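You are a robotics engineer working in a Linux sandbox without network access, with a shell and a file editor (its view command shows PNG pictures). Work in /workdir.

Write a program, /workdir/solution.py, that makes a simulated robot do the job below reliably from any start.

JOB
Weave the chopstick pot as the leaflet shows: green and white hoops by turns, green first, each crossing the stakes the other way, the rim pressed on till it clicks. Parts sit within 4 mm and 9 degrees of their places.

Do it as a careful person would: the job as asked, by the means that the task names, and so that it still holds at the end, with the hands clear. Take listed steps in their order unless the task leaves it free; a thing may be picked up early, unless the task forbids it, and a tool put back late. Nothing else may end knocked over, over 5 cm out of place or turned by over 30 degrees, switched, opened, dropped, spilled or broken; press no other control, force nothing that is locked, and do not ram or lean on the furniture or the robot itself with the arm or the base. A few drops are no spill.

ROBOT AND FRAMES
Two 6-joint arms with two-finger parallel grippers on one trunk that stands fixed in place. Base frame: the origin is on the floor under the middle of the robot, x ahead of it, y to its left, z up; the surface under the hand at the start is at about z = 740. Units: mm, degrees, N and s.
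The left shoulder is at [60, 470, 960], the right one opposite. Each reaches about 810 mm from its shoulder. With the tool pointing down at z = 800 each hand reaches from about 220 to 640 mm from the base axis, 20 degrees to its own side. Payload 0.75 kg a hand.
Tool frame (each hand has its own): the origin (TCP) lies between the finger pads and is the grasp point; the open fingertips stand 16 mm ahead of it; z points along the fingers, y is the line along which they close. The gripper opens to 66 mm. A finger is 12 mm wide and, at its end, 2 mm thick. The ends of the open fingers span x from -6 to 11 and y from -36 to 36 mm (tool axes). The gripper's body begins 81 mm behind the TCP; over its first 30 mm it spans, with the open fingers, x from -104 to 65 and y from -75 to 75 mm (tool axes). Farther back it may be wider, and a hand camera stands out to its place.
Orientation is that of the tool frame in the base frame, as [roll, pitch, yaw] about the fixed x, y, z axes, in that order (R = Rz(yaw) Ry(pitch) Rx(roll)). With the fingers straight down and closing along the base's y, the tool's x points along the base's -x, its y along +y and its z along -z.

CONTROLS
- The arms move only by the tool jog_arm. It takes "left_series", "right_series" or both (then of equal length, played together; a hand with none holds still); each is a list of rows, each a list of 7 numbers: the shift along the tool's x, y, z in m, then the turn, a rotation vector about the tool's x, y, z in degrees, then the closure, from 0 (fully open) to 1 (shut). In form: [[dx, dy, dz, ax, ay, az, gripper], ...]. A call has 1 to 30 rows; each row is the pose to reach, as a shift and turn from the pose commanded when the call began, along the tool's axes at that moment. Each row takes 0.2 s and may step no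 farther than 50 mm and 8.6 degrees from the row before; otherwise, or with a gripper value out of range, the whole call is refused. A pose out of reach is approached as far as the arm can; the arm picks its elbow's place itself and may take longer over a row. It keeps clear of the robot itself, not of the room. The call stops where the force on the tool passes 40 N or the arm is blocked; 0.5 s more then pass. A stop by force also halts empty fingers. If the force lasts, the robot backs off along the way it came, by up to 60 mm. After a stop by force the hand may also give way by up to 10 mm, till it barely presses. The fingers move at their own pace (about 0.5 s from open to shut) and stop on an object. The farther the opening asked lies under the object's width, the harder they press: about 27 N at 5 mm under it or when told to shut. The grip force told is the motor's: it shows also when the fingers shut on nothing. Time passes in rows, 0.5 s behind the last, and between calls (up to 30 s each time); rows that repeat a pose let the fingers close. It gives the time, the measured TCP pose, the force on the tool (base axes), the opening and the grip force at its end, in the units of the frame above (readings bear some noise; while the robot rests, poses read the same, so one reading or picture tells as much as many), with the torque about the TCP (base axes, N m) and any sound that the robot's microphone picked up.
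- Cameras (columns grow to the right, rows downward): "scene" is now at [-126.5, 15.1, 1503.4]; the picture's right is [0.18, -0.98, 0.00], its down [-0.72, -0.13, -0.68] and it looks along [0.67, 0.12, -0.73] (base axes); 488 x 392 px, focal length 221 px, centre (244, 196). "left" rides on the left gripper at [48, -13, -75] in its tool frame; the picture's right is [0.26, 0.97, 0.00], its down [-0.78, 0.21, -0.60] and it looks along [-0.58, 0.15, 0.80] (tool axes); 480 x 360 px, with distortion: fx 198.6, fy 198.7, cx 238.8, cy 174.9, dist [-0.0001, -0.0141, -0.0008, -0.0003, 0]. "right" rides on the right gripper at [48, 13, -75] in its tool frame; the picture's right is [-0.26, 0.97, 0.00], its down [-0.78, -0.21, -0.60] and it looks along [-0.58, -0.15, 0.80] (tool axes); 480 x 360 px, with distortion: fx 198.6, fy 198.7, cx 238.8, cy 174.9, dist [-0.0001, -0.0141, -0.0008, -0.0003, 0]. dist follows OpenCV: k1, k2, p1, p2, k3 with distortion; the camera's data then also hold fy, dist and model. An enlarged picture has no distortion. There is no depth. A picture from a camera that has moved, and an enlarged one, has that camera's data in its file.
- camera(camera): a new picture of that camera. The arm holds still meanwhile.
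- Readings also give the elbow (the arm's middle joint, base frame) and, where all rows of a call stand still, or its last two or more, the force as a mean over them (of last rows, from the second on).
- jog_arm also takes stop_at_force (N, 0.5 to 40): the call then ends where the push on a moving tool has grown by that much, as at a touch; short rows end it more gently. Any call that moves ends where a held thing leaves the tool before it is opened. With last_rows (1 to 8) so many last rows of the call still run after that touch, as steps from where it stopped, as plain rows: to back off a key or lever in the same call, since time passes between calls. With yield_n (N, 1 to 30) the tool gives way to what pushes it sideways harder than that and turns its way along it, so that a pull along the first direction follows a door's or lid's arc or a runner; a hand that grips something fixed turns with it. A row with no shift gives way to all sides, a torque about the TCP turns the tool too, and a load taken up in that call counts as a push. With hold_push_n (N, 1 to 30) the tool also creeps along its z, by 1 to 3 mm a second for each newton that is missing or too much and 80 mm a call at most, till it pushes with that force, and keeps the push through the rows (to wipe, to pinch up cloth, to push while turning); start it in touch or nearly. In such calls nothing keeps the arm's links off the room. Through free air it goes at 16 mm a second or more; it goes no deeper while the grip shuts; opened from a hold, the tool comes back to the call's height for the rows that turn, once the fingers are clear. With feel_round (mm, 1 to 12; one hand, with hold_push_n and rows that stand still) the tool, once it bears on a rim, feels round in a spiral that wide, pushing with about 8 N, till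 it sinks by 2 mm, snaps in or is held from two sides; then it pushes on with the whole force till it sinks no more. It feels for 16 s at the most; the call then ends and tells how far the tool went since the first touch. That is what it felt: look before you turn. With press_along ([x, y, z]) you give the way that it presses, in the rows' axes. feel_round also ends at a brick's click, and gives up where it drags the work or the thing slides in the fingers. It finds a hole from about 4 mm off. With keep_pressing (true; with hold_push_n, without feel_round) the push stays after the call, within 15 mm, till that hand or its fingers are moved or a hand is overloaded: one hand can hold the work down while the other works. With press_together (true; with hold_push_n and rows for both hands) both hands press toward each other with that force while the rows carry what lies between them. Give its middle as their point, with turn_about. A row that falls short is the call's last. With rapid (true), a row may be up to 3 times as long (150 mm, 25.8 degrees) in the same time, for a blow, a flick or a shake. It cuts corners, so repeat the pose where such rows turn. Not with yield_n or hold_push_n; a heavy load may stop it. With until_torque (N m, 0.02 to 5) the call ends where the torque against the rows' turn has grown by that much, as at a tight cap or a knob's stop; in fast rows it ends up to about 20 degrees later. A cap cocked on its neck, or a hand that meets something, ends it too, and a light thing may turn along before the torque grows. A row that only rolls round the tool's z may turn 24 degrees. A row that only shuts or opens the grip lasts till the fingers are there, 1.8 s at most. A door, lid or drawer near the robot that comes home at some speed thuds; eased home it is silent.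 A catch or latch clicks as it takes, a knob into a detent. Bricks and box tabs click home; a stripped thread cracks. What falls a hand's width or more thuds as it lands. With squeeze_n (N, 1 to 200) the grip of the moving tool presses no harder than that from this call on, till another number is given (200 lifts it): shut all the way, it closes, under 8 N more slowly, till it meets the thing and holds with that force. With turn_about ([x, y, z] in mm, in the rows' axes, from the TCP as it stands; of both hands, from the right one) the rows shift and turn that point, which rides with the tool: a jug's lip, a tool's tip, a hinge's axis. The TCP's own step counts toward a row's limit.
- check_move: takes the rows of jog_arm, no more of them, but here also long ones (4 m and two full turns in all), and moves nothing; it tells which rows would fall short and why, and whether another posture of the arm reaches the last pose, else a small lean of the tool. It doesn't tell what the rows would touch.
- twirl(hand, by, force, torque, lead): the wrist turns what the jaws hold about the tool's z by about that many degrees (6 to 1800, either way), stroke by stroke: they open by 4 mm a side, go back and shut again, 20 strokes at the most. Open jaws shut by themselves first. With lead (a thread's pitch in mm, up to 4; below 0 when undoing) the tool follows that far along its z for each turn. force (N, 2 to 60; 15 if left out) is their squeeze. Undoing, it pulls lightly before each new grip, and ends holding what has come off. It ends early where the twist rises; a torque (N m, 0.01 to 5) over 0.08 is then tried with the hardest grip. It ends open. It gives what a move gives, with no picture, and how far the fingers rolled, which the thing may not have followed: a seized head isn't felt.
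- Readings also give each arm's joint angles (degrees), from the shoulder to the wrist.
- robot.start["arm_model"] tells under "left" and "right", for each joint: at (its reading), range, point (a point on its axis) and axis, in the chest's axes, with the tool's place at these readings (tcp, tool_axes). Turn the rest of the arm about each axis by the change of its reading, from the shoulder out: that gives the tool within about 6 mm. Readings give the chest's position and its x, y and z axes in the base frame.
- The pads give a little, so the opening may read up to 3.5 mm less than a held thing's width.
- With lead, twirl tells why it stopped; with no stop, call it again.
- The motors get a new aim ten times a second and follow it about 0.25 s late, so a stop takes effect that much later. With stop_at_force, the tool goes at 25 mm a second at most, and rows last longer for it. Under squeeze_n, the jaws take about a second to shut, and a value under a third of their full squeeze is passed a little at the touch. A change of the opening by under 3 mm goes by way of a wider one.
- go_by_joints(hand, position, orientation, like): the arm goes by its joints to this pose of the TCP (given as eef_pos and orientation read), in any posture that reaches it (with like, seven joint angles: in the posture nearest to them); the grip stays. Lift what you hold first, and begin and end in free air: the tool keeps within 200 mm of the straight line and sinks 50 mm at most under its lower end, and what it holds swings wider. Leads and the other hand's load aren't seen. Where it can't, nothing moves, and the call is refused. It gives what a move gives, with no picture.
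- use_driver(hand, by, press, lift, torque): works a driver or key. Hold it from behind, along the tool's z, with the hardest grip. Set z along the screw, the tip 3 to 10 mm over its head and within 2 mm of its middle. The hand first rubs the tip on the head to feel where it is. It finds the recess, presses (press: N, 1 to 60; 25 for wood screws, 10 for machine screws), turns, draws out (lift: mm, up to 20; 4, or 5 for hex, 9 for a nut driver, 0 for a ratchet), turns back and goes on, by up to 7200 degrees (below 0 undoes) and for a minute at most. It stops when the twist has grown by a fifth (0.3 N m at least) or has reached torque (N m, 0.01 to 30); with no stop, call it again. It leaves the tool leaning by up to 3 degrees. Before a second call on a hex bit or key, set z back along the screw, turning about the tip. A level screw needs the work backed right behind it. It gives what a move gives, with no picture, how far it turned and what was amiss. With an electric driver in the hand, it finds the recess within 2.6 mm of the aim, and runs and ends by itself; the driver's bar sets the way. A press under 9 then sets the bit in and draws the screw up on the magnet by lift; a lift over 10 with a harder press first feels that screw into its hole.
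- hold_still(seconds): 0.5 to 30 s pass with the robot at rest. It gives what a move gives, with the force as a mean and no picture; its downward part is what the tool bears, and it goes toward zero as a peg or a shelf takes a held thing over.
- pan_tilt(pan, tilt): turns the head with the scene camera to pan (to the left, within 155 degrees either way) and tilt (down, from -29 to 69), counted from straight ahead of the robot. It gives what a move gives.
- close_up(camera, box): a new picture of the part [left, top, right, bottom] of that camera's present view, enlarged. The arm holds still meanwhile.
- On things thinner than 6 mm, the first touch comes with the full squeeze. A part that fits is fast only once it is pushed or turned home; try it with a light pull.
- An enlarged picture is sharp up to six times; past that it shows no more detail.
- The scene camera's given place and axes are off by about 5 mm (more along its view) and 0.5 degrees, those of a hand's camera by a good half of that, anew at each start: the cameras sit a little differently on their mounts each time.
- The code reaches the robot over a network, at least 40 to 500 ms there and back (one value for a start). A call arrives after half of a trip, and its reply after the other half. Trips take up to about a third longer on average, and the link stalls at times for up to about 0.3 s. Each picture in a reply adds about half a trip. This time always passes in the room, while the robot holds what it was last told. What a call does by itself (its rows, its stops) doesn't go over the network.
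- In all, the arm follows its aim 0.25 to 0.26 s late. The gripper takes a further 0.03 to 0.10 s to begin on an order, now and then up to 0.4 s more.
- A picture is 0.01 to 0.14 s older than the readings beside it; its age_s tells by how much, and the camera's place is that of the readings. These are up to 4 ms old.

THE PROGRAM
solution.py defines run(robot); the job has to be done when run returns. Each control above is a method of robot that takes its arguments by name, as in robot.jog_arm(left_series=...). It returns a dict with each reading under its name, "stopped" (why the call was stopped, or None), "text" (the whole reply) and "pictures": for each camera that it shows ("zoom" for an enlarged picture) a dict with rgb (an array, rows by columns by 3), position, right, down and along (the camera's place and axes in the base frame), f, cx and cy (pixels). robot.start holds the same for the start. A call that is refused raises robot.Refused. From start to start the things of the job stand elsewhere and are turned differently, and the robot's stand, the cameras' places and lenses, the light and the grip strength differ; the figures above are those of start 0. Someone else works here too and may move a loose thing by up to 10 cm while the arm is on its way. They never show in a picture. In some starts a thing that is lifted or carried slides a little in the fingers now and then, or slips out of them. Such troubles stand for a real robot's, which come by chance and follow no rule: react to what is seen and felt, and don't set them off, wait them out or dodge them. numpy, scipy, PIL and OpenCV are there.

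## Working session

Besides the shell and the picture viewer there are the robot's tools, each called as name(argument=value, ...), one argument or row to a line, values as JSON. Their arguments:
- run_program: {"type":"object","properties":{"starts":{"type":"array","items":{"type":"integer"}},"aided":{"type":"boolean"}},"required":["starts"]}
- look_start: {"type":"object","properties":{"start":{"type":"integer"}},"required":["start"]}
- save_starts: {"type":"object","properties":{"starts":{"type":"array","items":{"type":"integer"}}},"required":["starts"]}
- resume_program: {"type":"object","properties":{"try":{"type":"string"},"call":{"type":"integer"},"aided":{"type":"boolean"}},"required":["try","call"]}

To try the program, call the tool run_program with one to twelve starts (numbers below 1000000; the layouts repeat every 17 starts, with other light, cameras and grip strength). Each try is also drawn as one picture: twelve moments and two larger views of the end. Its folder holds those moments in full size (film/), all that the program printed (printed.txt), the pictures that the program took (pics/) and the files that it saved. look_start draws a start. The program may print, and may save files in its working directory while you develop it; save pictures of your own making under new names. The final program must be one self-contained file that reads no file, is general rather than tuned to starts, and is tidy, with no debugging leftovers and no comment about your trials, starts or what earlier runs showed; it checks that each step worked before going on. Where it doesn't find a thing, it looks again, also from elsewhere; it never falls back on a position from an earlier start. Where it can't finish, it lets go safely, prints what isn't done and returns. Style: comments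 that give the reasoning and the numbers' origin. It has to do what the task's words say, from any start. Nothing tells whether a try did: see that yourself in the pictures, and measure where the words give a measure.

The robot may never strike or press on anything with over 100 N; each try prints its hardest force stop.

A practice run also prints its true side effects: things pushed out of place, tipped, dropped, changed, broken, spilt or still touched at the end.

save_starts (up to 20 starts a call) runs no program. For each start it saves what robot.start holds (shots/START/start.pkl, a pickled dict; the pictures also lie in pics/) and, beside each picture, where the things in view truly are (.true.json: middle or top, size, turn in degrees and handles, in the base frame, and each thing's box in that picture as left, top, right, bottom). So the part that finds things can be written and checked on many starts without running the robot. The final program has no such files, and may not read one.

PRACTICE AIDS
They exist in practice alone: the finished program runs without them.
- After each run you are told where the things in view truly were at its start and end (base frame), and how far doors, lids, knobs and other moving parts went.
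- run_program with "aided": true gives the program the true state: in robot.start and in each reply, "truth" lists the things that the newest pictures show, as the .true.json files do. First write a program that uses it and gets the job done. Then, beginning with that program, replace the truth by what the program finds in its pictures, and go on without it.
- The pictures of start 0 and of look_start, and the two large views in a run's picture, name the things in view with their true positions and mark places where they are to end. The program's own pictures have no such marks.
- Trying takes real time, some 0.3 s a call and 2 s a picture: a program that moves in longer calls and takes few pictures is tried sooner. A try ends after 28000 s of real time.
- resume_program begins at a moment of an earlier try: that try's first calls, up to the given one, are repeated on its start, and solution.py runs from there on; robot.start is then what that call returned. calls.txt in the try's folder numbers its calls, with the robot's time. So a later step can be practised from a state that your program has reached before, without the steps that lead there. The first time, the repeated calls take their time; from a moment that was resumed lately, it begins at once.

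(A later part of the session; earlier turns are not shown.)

```bash
cd /workdir; cat dev/e9.py; cat dev/e7.py; cat dev/layouts.py; ls shots shots/0 shots/0/pics; nproc; free -g
```

```text
def locate(v,kind,near,half=120):
    for c,T in v.search(kind,near,half)[:4]:
        T,s=kind.refine(v,T)
        if s>.6: return T,s
    return None,0
def study(A,kind,p,views=((0,300),(80,260),(-80,260),(0,240))):
    F=None
    for turn,dist in views:
        A.move(A.vantage(p,dist,turn)); v=A.look(ball(p,110 if F is None else 75))
        G,s=locate(v,kind,p)
        if G is None: log('miss',kind.name,turn); rec('miss',v); continue
        if F is not None: G=G@spin(-kind.period*round(heading((inv(F)@G)[:3,0])/kind.period))
        F=A.calibrate(v,G,kind.top,p if F is None else None); p=F[:3,3]; rec('cal',v,T=F,s=s); log('cal',kind.name,six(G),round(s,2),A.errors)
    return level(F[:2,3],kind.top,heading(F[:3,0]))
def stake_marks(lo,hi):
    def f(T,v):
        m=STAKE.outline(T,v); return m[(m[:,2]>=lo)&(m[:,2]<=hi)]
    return f
def push(A,force,point=(0,0,16),rows=4):
    _,J=slope_of(lambda q:app(A.forward(q),point),A.q)
    dq=(J.T@force)*180/np.pi/1000/np.array([5.6,5.6,5.6,1e3,1e3,1e3])
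    return dq
def job(robot):
    L=Arm(robot,'left'); R=Arm(robot,'right'); tr=robot.start['truth']
    foot=np.array([t for t in tr if 'foot' in t['name']][0]['centre'])+[0,0,13]
    for A in (L,R): A.move(raised(A.tool,max(0,1020-A.tool[2,3])))
    R.move(pose([330,-450,1020],down(180)))
    F=study(L,FOOT,foot)
    stakes=sorted([t for t in tr if 'stake' in t['name']],key=lambda t:-t['centre'][1])
    mid=np.mean([t['centre'] for t in stakes],0); mid[2]=762
    if norm(F[:2,3]-L.shoulder[:2])>550:
        goal=F[:3,3]+[-25,110,0]; u=unit(goal-F[:3,3])
        for lean in range(0,-45,-5):
            T=pose(F[:3,3]+12*u,down(L.bearing(F[:3,3]),lean))@pose([0,0,-16])
            if L.reaches(raised(T,40),15): break
        L.closure=1-30/66; log('lean',lean)
        L.move(raised(T,40)); L.trim(raised(T,40),[0,0,16],2,2); L.move(raised(T,8),step=12); L.trim(raised(T,8),[0,0,16],2,2); f0=L.force; log('above',L.tool[:3,3]-T[:3,3],f0)
        for d in (0,3,6):
            L.move(raised(T,-d),step=5,free=False); log(d,L.tool[:3,3]-T[:3,3],L.force-f0)
            if L.force[2]-f0[2]>8: break
        z=L.tool[2,3]-T[2,3]-5
        path=[L.joints(pose(u*t+[0,0,z])@T) for t in np.arange(10,111,10)]
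        L.follow(path,free=False); log('dragged',L.tool[:3,3]-T[:3,3],L.force-f0,L.reply['stopped'])
        L.move(raised(L.tool,40),free=False)
        F=study(L,FOOT,goal,((0,260),))
    for turn,dist,lean in ((0,330,5),):
        L.move(L.vantage(mid,dist,turn,lean)); v=L.look(np.vstack([ball(t['centre'][:2]+[762],35) for t in stakes])); rec('rack',v,stakes=stakes)
    if norm(F[:2,3]-foot[:2])>50: return
    st=stakes[0]; UP=pose([0,0,139]); S=level(st['centre'],746,st['yaw'])@UP
    G=min([pose(R=down(a)) for a in (90,-90)],key=lambda G:abs(L.backward(S@G)[5]))
    L.closure=1-22/66; L.move(raised(S@G,55))
    v=L.look(ball(app(S,[0,0,5]),30)); mk=lambda T,v: moved(inv(UP),stake_marks(105,151)(T@inv(UP),v))
    S1=v.scan(mk,[S],grid(12,12,.8),YELLOW,3); S2,s=fit([v],mk,S1,(3,3,.7,1,1.5,3),(6,4,3,2,2),YELLOW); rec('top',v,T=S2@inv(UP)); log('top',six(inv(S)@S2),s)
    S3=level(S2[:2,3],S[2,3],st['yaw']); L.move(raised(S3@G,32)); L.trim(raised(S3@G,32),[0,0,16],1.5,2); L.move(S3@G,step=15); L.trim(S3@G,[0,0,5],1.2,1.2,3); L.grip(0,4)
    L.move(raised(S3@G,30),step=12,free=False); L.move(raised(S3@G,160))
    for a in (0,90):
        L.move(pose([380,60,1050],down(L.bearing(np.array([380,60]))+a))); tip=app(L.tool,[0,0,139])
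        R.move(R.vantage(tip,150,0,-45)); v=R.look(ball(tip,35)); rec('tip',v,L=L.tool)
        R.move(pose([330,-300,1020],down(180)))
    L.move(pose([330,450,1060],down(180)))
    white=[t for t in tr if 'hoop' in t['name'] and t['centre'][1]<0][-1]
    study(R,WHITE,np.array(white['centre'])+[0,0,7.])
    p=foot+[20,-170,-12]; R.move(R.vantage(p,350)); v=R.look(ball(p,200)); M,s=locate(v,RIM,p,200); log('rim',six(M),s)
    M=study(R,RIM,M[:3,3],((0,200),(0,160)))
    az=R.bearing(M[:3,3])
    for lean in range(0,-45,-5):
        T=pose(M[:3,3]+39*way(az+90)-[0,0,10],down(az,lean))@pose([0,0,-16])
        if R.reaches(raised(T,50),15): break
    R.closure=1-34/66; R.move(raised(T,50)); R.trim(raised(T,50),[0,0,16],2,2); rec('rimhover',R.look(ball(M[:3,3],55))); R.move(T,step=12); R.trim(T,[0,0,16],1.5,1.5,3); R.grip(0,4); log('rim held',lean,R.opening)
    H=inv(R.tool)@M
    R.move(raised(T,40),free=False); X=pose([380,-110,1010],down(R.bearing(np.array([380,-110])),-65)); R.move(pose([380,-150,1000],X[:3,:3]@rot([0,45,0])),X); c=(R.tool@H)[:3,3]; rec('rimheld',R.look(ball(c,60)),T=R.tool@H)
    for z in (930,900):
        L.move(pose([370,130,z],down(L.bearing(np.array([370,130])),-55))); v=L.look(ball(c,65)); rec('under',v,T=R.tool@H)
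REC=[]
def rec(tag,v=None,**k):
    d=dict(tag=tag,**k)
    if v is not None: d.update(rgb=v.rgb,f=v.f,centre=v.centre,pose=v.pose,q=v.q,tool=v.tool,hidden=np.packbits(v.hidden))
    REC.append(d)
FOOT=np.vstack([moved(slot(k),SLOT) for k in range(8)]+[BEVEL])
def find_foot(v,T,half=60):
    g=np.arange(-half-50,half+50.1,.5); X,Y=np.meshgrid(g,g)
    uv=v.pixel(app(T,np.stack([X,Y,0*X],-1))); im=v.at(v.log,uv).mean(2)
    dark=np.clip(cv2.morphologyEx(im,cv2.MORPH_BLACKHAT,np.ones((15,15))),0,.4)*v.shows(uv)
    best=(-1,)
    for sc in (.92,.96,1,1.04,1.08):
        for yaw in range(0,45,3):
            k=np.zeros((201,201),np.float32)
            for i in range(8): cv2.fillConvexPoly(k,np.int32((app(spin(yaw)@slot(i),box(2,6,0))[:,:2]*sc*2+100)*16),1,shift=4)
            k-=cv2.GaussianBlur(k,(0,0),6); k/=abs(k).sum()
            m=cv2.filter2D(dark.astype(np.float32),-1,k,borderType=cv2.BORDER_CONSTANT); j=np.unravel_index(m.argmax(),m.shape)
            if m[j]>best[0]: best=(m[j],sc,yaw,j)
    m,sc,yaw,j=best
    X=T@level([g[j[1]],g[j[0]]],0,yaw); X[:3,3]=v.place+(X[:3,3]-v.place)/sc
    return X
def fit_foot(v,T,spread=(10,10,10,4,4,4)): return fit([v],lambda T,v:FOOT,T,spread,(8,6,4,3,2,2,1.5,1.5))
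def ball(c,r): return np.array(c)+r*np.array([[1,0,0],[-1,0,0],[0,1,0],[0,-1,0],[.7,.7,0],[-.7,.7,0],[.7,-.7,0],[-.7,-.7,0]])
def calib(L,foot):
    az=L.bearing(foot); F=pose(foot)
    for i,(dy,pit,dz) in enumerate(((0,0,160),(90,0,160),(0,-15,100),(-90,0,160))):
        R=down(az+dy,pit); L.move(pose(F[:3,3]-R[:,2]*dz,R))
        v=L.look(ball(F[:3,3],90 if i<2 else 65))
        G,s=fit_foot(v,F) if i>1 else (F,0)
        if s<.7:
            G=find_foot(v,F); G=G@spin(-45*round(heading((inv(F)@G)[:3,0])/45)); G,s=fit_foot(v,G)
        F=L.calibrate(v,G,766,foot if i==0 else None); rec('cal',v,T=F,s=s,err=L.errors.copy()); print('cal',six(G),s,L.errors)
    return level(F[:2,3],766,heading(F[:3,0]))
def stake_marks(lo,hi):
    def f(T,v):
        m=STAKE.outline(T,v); return m[(m[:,2]>=lo)&(m[:,2]<=hi)]
    return f
def shifted(S,z):
    "marks function for a frame z up the stake"
    return
def job(robot):
    L=Arm(robot,'left'); Rr=Arm(robot,'right')
    tr=robot.start['truth']
    foot=np.array([t for t in tr if 'foot' in t['name']][0]['centre'])+[0,0,13]
    Rr.move(pose([330,-400,1000],down(180)))
    L.move(raised(L.tool,max(0,1000-L.tool[2,3])))
    F=calib(L,foot)
    stakes=sorted([t for t in tr if 'stake' in t['name']],key=lambda t:-t['centre'][1])
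    order=sorted(range(8),key=lambda k:-norm((F@slot(k))[:2,3]-L.shoulder[:2]))
    UP=pose([0,0,139])
    def at_grip(lo,hi):
        f=stake_marks(lo,hi); return lambda T,v: moved(inv(UP),f(T@inv(UP),v))
    for n,(st,k) in enumerate(list(zip(stakes,order))[:NST]):
        S=level(st['centre'],746,st['yaw'])@UP     # frame at the grip
        G=min([pose(R=down(a)) for a in (90,-90)],key=lambda G:abs(L.backward(S@G)[5]))
        L.closure=1-22/66
        L.move(raised(L.tool,max(0,940-L.tool[2,3])),raised(S@G,55))
        v=L.look(ball(app(S,[0,0,5]),25)); m=at_grip(105,151)(S,v)
        P=np.array([S@pose([x,y,0]) for x in np.arange(-9,9.1,.75) for y in np.arange(-8,8.1,2)])
        c=v.contrast(m,P,BRIGHT,3); S1=P[c.argmax()]
        S2,s=fit([v],at_grip(105,151),S1,(3,3,.7,1,1.5,3),(10,6,4,3,2,2),BRIGHT); rec('rack',v,T=S2@inv(UP),s=s)
        print(n,'rack',six(inv(S)@S2),c.max(),s)
        S3=level(S2[:2,3],S[2,3],st['yaw'])
        L.move(raised(S3@G,32)); L.trim(raised(S3@G,32),[0,0,16],1.5,2)
        L.move(S3@G,step=15); L.trim(S3@G,[0,0,5],1.2,1.2,3)
        H=inv(L.tool)@S3; L.grip(0,4); print('  grip',L.opening,six(H@G))
        H=pose([H[0,3],0,H[2,3]])@inv(G)
        L.move(raised(S3@G,30),step=12,free=False); L.move(raised(S3@G,160))
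        goal=min([F@slot(k)@spin(a)@UP for a in (0,180)],key=lambda X:abs(L.backward(X@inv(H))[5])); a=heading((inv(F@slot(k))@goal)[:3,0])
        L.move(raised(goal@inv(H),145),raised(goal@inv(H),20))
        for attempt in range(3):
            v=L.look(ball(F[:3,3],58)); tip=app(H,[0,0,-139]); v2=L.look(app(v.tool,tip+[3,0,-8]))
            both=[v,v2]; v2.pose=v.pose
            X=v.tool@H; m=at_grip(0,120)(X,v)
            P=np.array([bump(X,[x,0,0,t,0,0]) for x in np.arange(-3,3.1,.5) for t in np.arange(-4,4.1,.5)])
            X,s=fit(both,at_grip(0,120),P[v.contrast(m,P,np.array([-1,1.5,0]),2).argmax()],(1,1.5,.7,3,.7,1),(8,6,4,3,2,2)); H2=inv(v.tool)@X
            v.hide(app(X@inv(UP),STAKE.corners))
            F2,s2=fit_foot(v,F); rec('hover',v,T=X@inv(UP),F=F2,s=s,s2=s2); rec('tip',v2,T=X@inv(UP))
            print('  held',six(inv(H)@H2),round(s,2),'foot',six(inv(F)@F2),round(s2,2)); H=H2; tip=app(H,[0,0,-139])
            goal=F2@slot(k)@spin(a)@UP@inv(H); out=-way(L.bearing(goal[:3,3]))
            t0=L.reply['time_s']; T=pose(out*.38*3+[0,0,3])@goal; L.move(T,step=10); ok=L.trim(T,tip)
            e=lambda: app(inv(F2@slot(k)),app(L.tool,tip))
            print('  trim',ok,round(L.reply['time_s']-t0,1),e(),L.force)
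            r=norm(goal[:2,3]-L.shoulder[:2])
            L.follow([L.q+[0,np.degrees(9/r)*t,0,0,0,0] for t in (.33,.66,1)],free=False); print('  in',e(),L.force)
            if e()[2]<-2.5: break
            L.move(raised(goal,15),free=False)
        for d in (14,20,24,28,34):
            L.move(raised(goal,-d),step=5,free=False); print('  d',d,e(),L.force,L.q-L.backward(L.aim),L.opening,[l for l in L.reply['text'].split('\n') if 'sound' in l or 'click' in l])
            rec('press',q=L.q,aim=L.backward(L.aim),F=L.force,d=d,text=L.reply['text'])
        if n%2:
            L.move(raised(goal,-10),step=5,free=False); print('  pull',e(),L.force)
        L.grip(10,3); L.move(raised(L.tool,50),step=15,free=False)
        v=L.look(np.vstack([ball(F[:3,3],55),ball(F[:3,3]+[0,0,130],40)])); F3,s=fit_foot(v,F); rec('after',v,F=F3,s=s); print('  after',six(inv(F)@F3),s)
        F=level(F3[:2,3],766,heading(F3[:3,0]))
    L.grip(66)
    for dy in (0,90,-90):
        L.move(pose(F[:3,3]+[0,0,200],down(L.bearing(F[:3,3])+dy))); v=L.look(np.vstack([ball(F[:3,3],55),ball(F[:3,3]+[0,0,130],45)])); rec('pot',v,F=F)
NST=4
def run(robot):
    try: job(robot)
    finally: pickle.dump(REC,open('rec.pkl','wb'))
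import json,glob,numpy as np,cv2
def things(s):
    th=[]
    for f in sorted(glob.glob(f'/workdir/shots/{s}/pics/*.true.json')):
        for t in json.load(open(f))['things']:
            if not any(u['name']==t['name'] and np.linalg.norm(np.subtract(u['centre'],t['centre']))<5 for u in th): th.append(t)
    return th
if __name__=='__main__':
    ims=[]
    for s in range(17):
        th=things(s); L=np.array([60,470]); R=np.array([60,-470])
        im=np.full((270,480,3),255,np.uint8); k=.33
        P=lambda c:(int(270-c[1]*k),int(265-c[0]*k))
        for sh in (L,R):
            for r in (500,600): cv2.circle(im,P(sh),int(r*k),(200,200,200),1)
        d=lambda c:(int(np.linalg.norm(c[:2]-L)),int(np.linalg.norm(c[:2]-R)))
        st=[np.array(t['centre']) for t in th if 'stake' in t['name']]
        print(s,[ (t['name'][:12],t['centre'][:2],d(np.array(t['centre']))) for t in th if 'stake' not in t['name'] and 'hoop' not in t['name']],'stakes',len(st),min(d(c)[0] for c in st) if st else 0,max(d(c)[0] for c in st) if st else 0,'hoops',sorted(d(np.array(t['centre'])) for t in th if 'hoop' in t['name']))
        for t in th:
            c=t['centre']
            if 'stake' in t['name']: cv2.circle(im,P(c),2,(0,120,200),-1)
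            elif 'hoop' in t['name']: cv2.circle(im,P(c),int(42*k),(0,160,0),1)
            elif 'foot' in t['name']: cv2.circle(im,P(c),int(50*k),(0,80,160),-1)
            else: cv2.circle(im,P(c),int(46*k),(0,200,230),2)
        cv2.putText(im,str(s),(5,20),0,.6,(0,0,0)); cv2.rectangle(im,(0,0),(479,269),(0,0,0)); ims.append(im)
    ims+=[ims[0]*0]*3
    cv2.imwrite('/tmp/m.png',np.vstack([np.hstack(ims[i:i+4]) for i in range(0,20,4)]))
shots:
0
1
10
11
12
13
14
15
16
2
3
4
5
6
7
8
9

shots/0:
pics
start.pkl

shots/0/pics:
000_left.json
000_left.png
000_left.true.json
000_right.json
000_right.png
000_right.true.json
000_scene.json
000_scene.png
000_scene.true.json
2
               total        used        free      shared  buff/cache   available
Mem:               3           0           3           0           0           3
Swap:              0           0           0
```

View /workdir/start0/pics/000_scene.png

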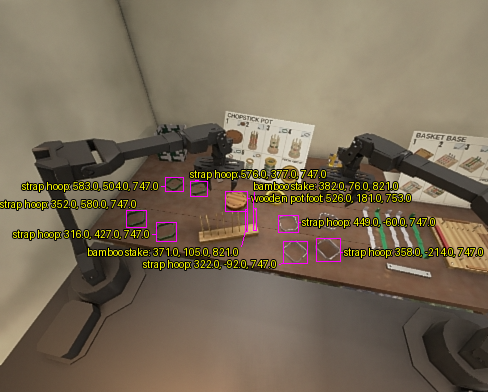

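```bash
cd /workdir; python3 dev/layouts.py; cat shots/0/pics/000_scene.true.json | head -c 1500; cat runs/014_start8/log.txt | head -60; ls runs/014_start8
```

```text
0 [('wooden pot f', [526.0, 181.0], (548, 800))] stakes 8 327 508 hoops [(259, 932), (312, 1089), (524, 991), (524, 1105), (620, 459), (657, 565), (746, 392)]
1 [('wooden pot f', [438.0, 22.0], (586, 620))] stakes 8 361 526 hoops [(307, 1008), (317, 834), (441, 970), (674, 785), (681, 415), (738, 509), (841, 406)]
2 [('wooden pot f', [452.0, 68.0], (561, 665))] stakes 8 321 474 hoops [(276, 932), (381, 971), (438, 763), (537, 933), (615, 444), (738, 495), (802, 288)]
3 [('wooden pot f', [465.0, 210.0], (481, 791))] stakes 8 367 464 hoops [(235, 839), (250, 973), (403, 923), (524, 1161), (564, 485), (627, 548), (675, 367)]
4 [('wooden pot f', [371.0, 114.0], (472, 661))] stakes 8 383 565 hoops [(213, 906), (314, 748), (473, 961), (486, 848), (589, 519), (657, 357), (798, 239)]
5 [('wooden pot f', [582.0, 120.0], (628, 787))] stakes 8 469 599 hoops [(274, 917), (348, 808), (433, 1061), (483, 960), (537, 537), (700, 524), (810, 327)]
6 [('wooden pot f', [551.0, 144.0], (589, 786))] stakes 8 416 575 hoops [(246, 882), (331, 755), (404, 981), (479, 719), (659, 516), (668, 377), (815, 257)]
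7 [('wooden pot f', [431.0, 101.0], (523, 680))] stakes 8 315 444 hoops [(283, 1005), (421, 782), (501, 1019), (514, 887), (629, 589), (708, 464), (808, 332)]
8 [('wooden pot f', [404.0, 167.0], (458, 723))] stakes 8 252 392 hoops [(193, 920), (256, 1128), (357, 1062), (363, 879), (510, 510), (553, 583), (706, 318)]
9 [('wooden pot f', [559.0, 46.0], (654, 717))] stakes 8 452 628 hoops [(337, 789), (345, 986), (512, 807), (557, 987), (708, 568), (739, 406), (847, 330)]
10 [('wooden pot f', [509.0, 175.0], (537, 785))] stakes 8 384 486 hoops [(245, 846), (251, 977), (416, 916), (438, 1053), (650, 420), (659, 551), (786, 311)]
11 [('wooden pot f', [655.0, 114.0], (693, 833))] stakes 8 458 640 hoops [(342, 899), (410, 762), (521, 804), (533, 957), (697, 601), (773, 515), (840, 378)]
12 [('wooden pot f', [547.0, 52.0], (641, 713))] stakes 8 393 586 hoops [(281, 987), (327, 849), (449, 1033), (564, 848), (647, 442), (695, 576), (807, 345)]
13 [('wooden pot f', [475.0, 9.0], (620, 633))] stakes 8 385 561 hoops [(250, 915), (316, 743), (388, 974), (478, 827), (663, 402), (729, 494), (827, 285)]
14 [('wooden pot f', [454.0, 93.0], (545, 687))] stakes 8 364 535 hoops [(291, 804), (301, 980), (433, 942), (452, 818), (626, 406), (700, 498), (772, 350)]
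15 [('wooden pot f', [409.0, 137.0], (482, 700))] stakes 8 265 438 hoops [(171, 940), (209, 821), (306, 1024), (329, 862), (531, 471), (634, 493), (810, 286)]
16 [('wooden pot f', [489.0, 231.0], (491, 821))] stakes 8 263 360 hoops [(242, 982), (362, 886), (375, 1079), (500, 992), (513, 533), (555, 686), (685, 426)]
{"time_s": 0.0, "things": [{"name": "wooden pot foot", "centre": [526.0, 181.0, 753.0], "size": [100.0, 100.0, 26.0], "yaw": 86.0, "tilt": 0, "foot_top_z": [740.0, 766.0], "box": [225, 191, 247, 211]}, {"name": "bamboo stake", "centre": [310.0, 258.0, 821.0], "size": [3.0, 11.0, 151.0], "yaw": -68.0, "tilt": 1, "foot_top_z": [746.0, 897.0]}, {"name": "bamboo stake", "centre": [319.0, 235.0, 821.0], "size": [3.0, 11.0, 151.0], "yaw": -68.0, "tilt": 1, "foot_top_z": [746.0, 897.0]}, {"name": "bamboo stake", "centre": [331.0, 206.0, 821.0], "size": [3.0, 11.0, 151.0], "yaw": -68.0, "tilt": 1, "foot_top_z": [746.0, 897.0]}, {"name": "bamboo stake", "centre": [340.0, 183.0, 821.0], "size": [3.0, 11.0, 151.0], "yaw": -68.0, "tilt": 1, "foot_top_z": [746.0, 897.0]}, {"name": "bamboo stake", "centre": [351.0, 154.0, 821.0], "size": [3.0, 11.0, 151.0], "yaw": -68.0, "tilt": 1, "foot_top_z": [746.0, 897.0]}, {"name": "bamboo stake", "centre": [360.0, 131.0, 821.0], "size": [3.0, 11.0, 151.0], "yaw": -68.0, "tilt": 1, "foot_top_z": [746.0, 897.0]}, {"name": "bamboo stake", "centre": [371.0, 105.0, 821.0], "size": [3.0, 11.0, 151.0], "yaw": -68.0, "tilt": 1, "foot_top_z": [746.0, 897.0], "box": [245, 209, 247, 231]}, {"name": "bamboo stake", "centre": [382.0, 76.0, 821.0], "size": [3.0, 11.0, 151.0], "yaw": -68.0, "tilt": 1, "foot_top_z": [746.0, 897.0], "box": [253, 208, 256, 230]}, {"name": "strap hoop", "centre": [316.0, 427.0, 747.0], "size": [84.0, 84.0, 15.0], "yaw":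 166.0, "tilt":cal foot [416.07 176.07 764.04   2.29  -2.02  21.76] 0.71 [  0.58  -0.36   0.26  -2.92  -0.34   0.57   0.21  -0.28  -0.07  -0.01  -0.03  -0.02 406.55 162.    22.01]
cal foot [409.02 158.06 764.68  -0.19  -1.57  21.99] 0.8 [  0.6   -0.49   0.63  -2.52   0.59   6.12  -0.54  -1.5   -0.94  -0.84  -0.26  -0.11 401.78 165.8   16.43]
cal foot [401.22 164.62 765.73   0.36  -0.78  16.34] 0.79 [  0.55  -0.84   0.88  -2.63   0.67   8.71  -1.21  -0.24   1.43  -0.56  -0.09   0.07 399.89 165.23  13.73]
cal foot [399.11 165.67 765.82  -0.06  -0.48  13.73] 0.85 [  0.59  -0.56   0.16  -2.62   1.18   9.36  -0.89  -0.48   2.87  -0.48  -0.12   0.05 400.82 165.03  13.13]
top [ 2.95 -4.02  0.15 -0.08  1.48 -5.5 ] 1.0
cal white hoop [ 251.02 -203.65  759.88   -0.1    -0.31  -24.4 ] 0.95 [  -0.28   -0.02    1.09    0.3    -1.     -0.27   -0.18   -0.52    0.07   -0.02    0.01    0.01  248.95 -205.48  -24.49]
cal white hoop [ 243.99 -203.66  753.44    2.41   -0.77  -24.5 ] 0.92 [  -1.19   -0.2     1.48    1.1     0.19   -3.25    6.04   -4.34   -2.42   -1.4    -0.52   -0.61  240.6  -210.52  -22.44]
cal white hoop [ 239.93 -213.54  753.43    1.44   -0.92  -22.64] 0.92 [  -1.85   -0.45    1.38    0.58    1.23   -5.89    1.65   -5.15   -0.11   -1.54   -0.02   -0.17  243.31 -220.12  -20.44]
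cal white hoop [ 242.13 -221.63  754.23    1.17   -0.43  -20.47] 1.0 [  -1.58   -0.23    0.48    0.64    2.11   -5.26    2.09   -6.06    2.74   -1.36   -0.07   -0.22  242.25 -218.56  -20.81]
rim [507.47 -30.67 753.18   0.57  -3.24  -0.05] 0.9615384615384616
cal rim [502.68 -37.81 749.6    0.95  -3.44  -0.05] 0.9 [ -1.29  -3.74   5.15   1.24   2.88  -0.08   2.61  -8.93   5.56  -1.17  -0.13  -0.2  481.48 -46.76  -4.99]
cal rim [483.63 -44.26 753.37   2.89  -1.01  -4.95] 0.67 [ -1.13  -4.38   5.28   0.94   4.32  -1.62   2.74 -11.03  10.08  -1.06  -0.16  -0.22 479.26 -48.97  -3.21]
rim held -5 11.8
calls.txt
film
film.png
log.txt
pics
printed.txt
rec.pkl
solution.py
```

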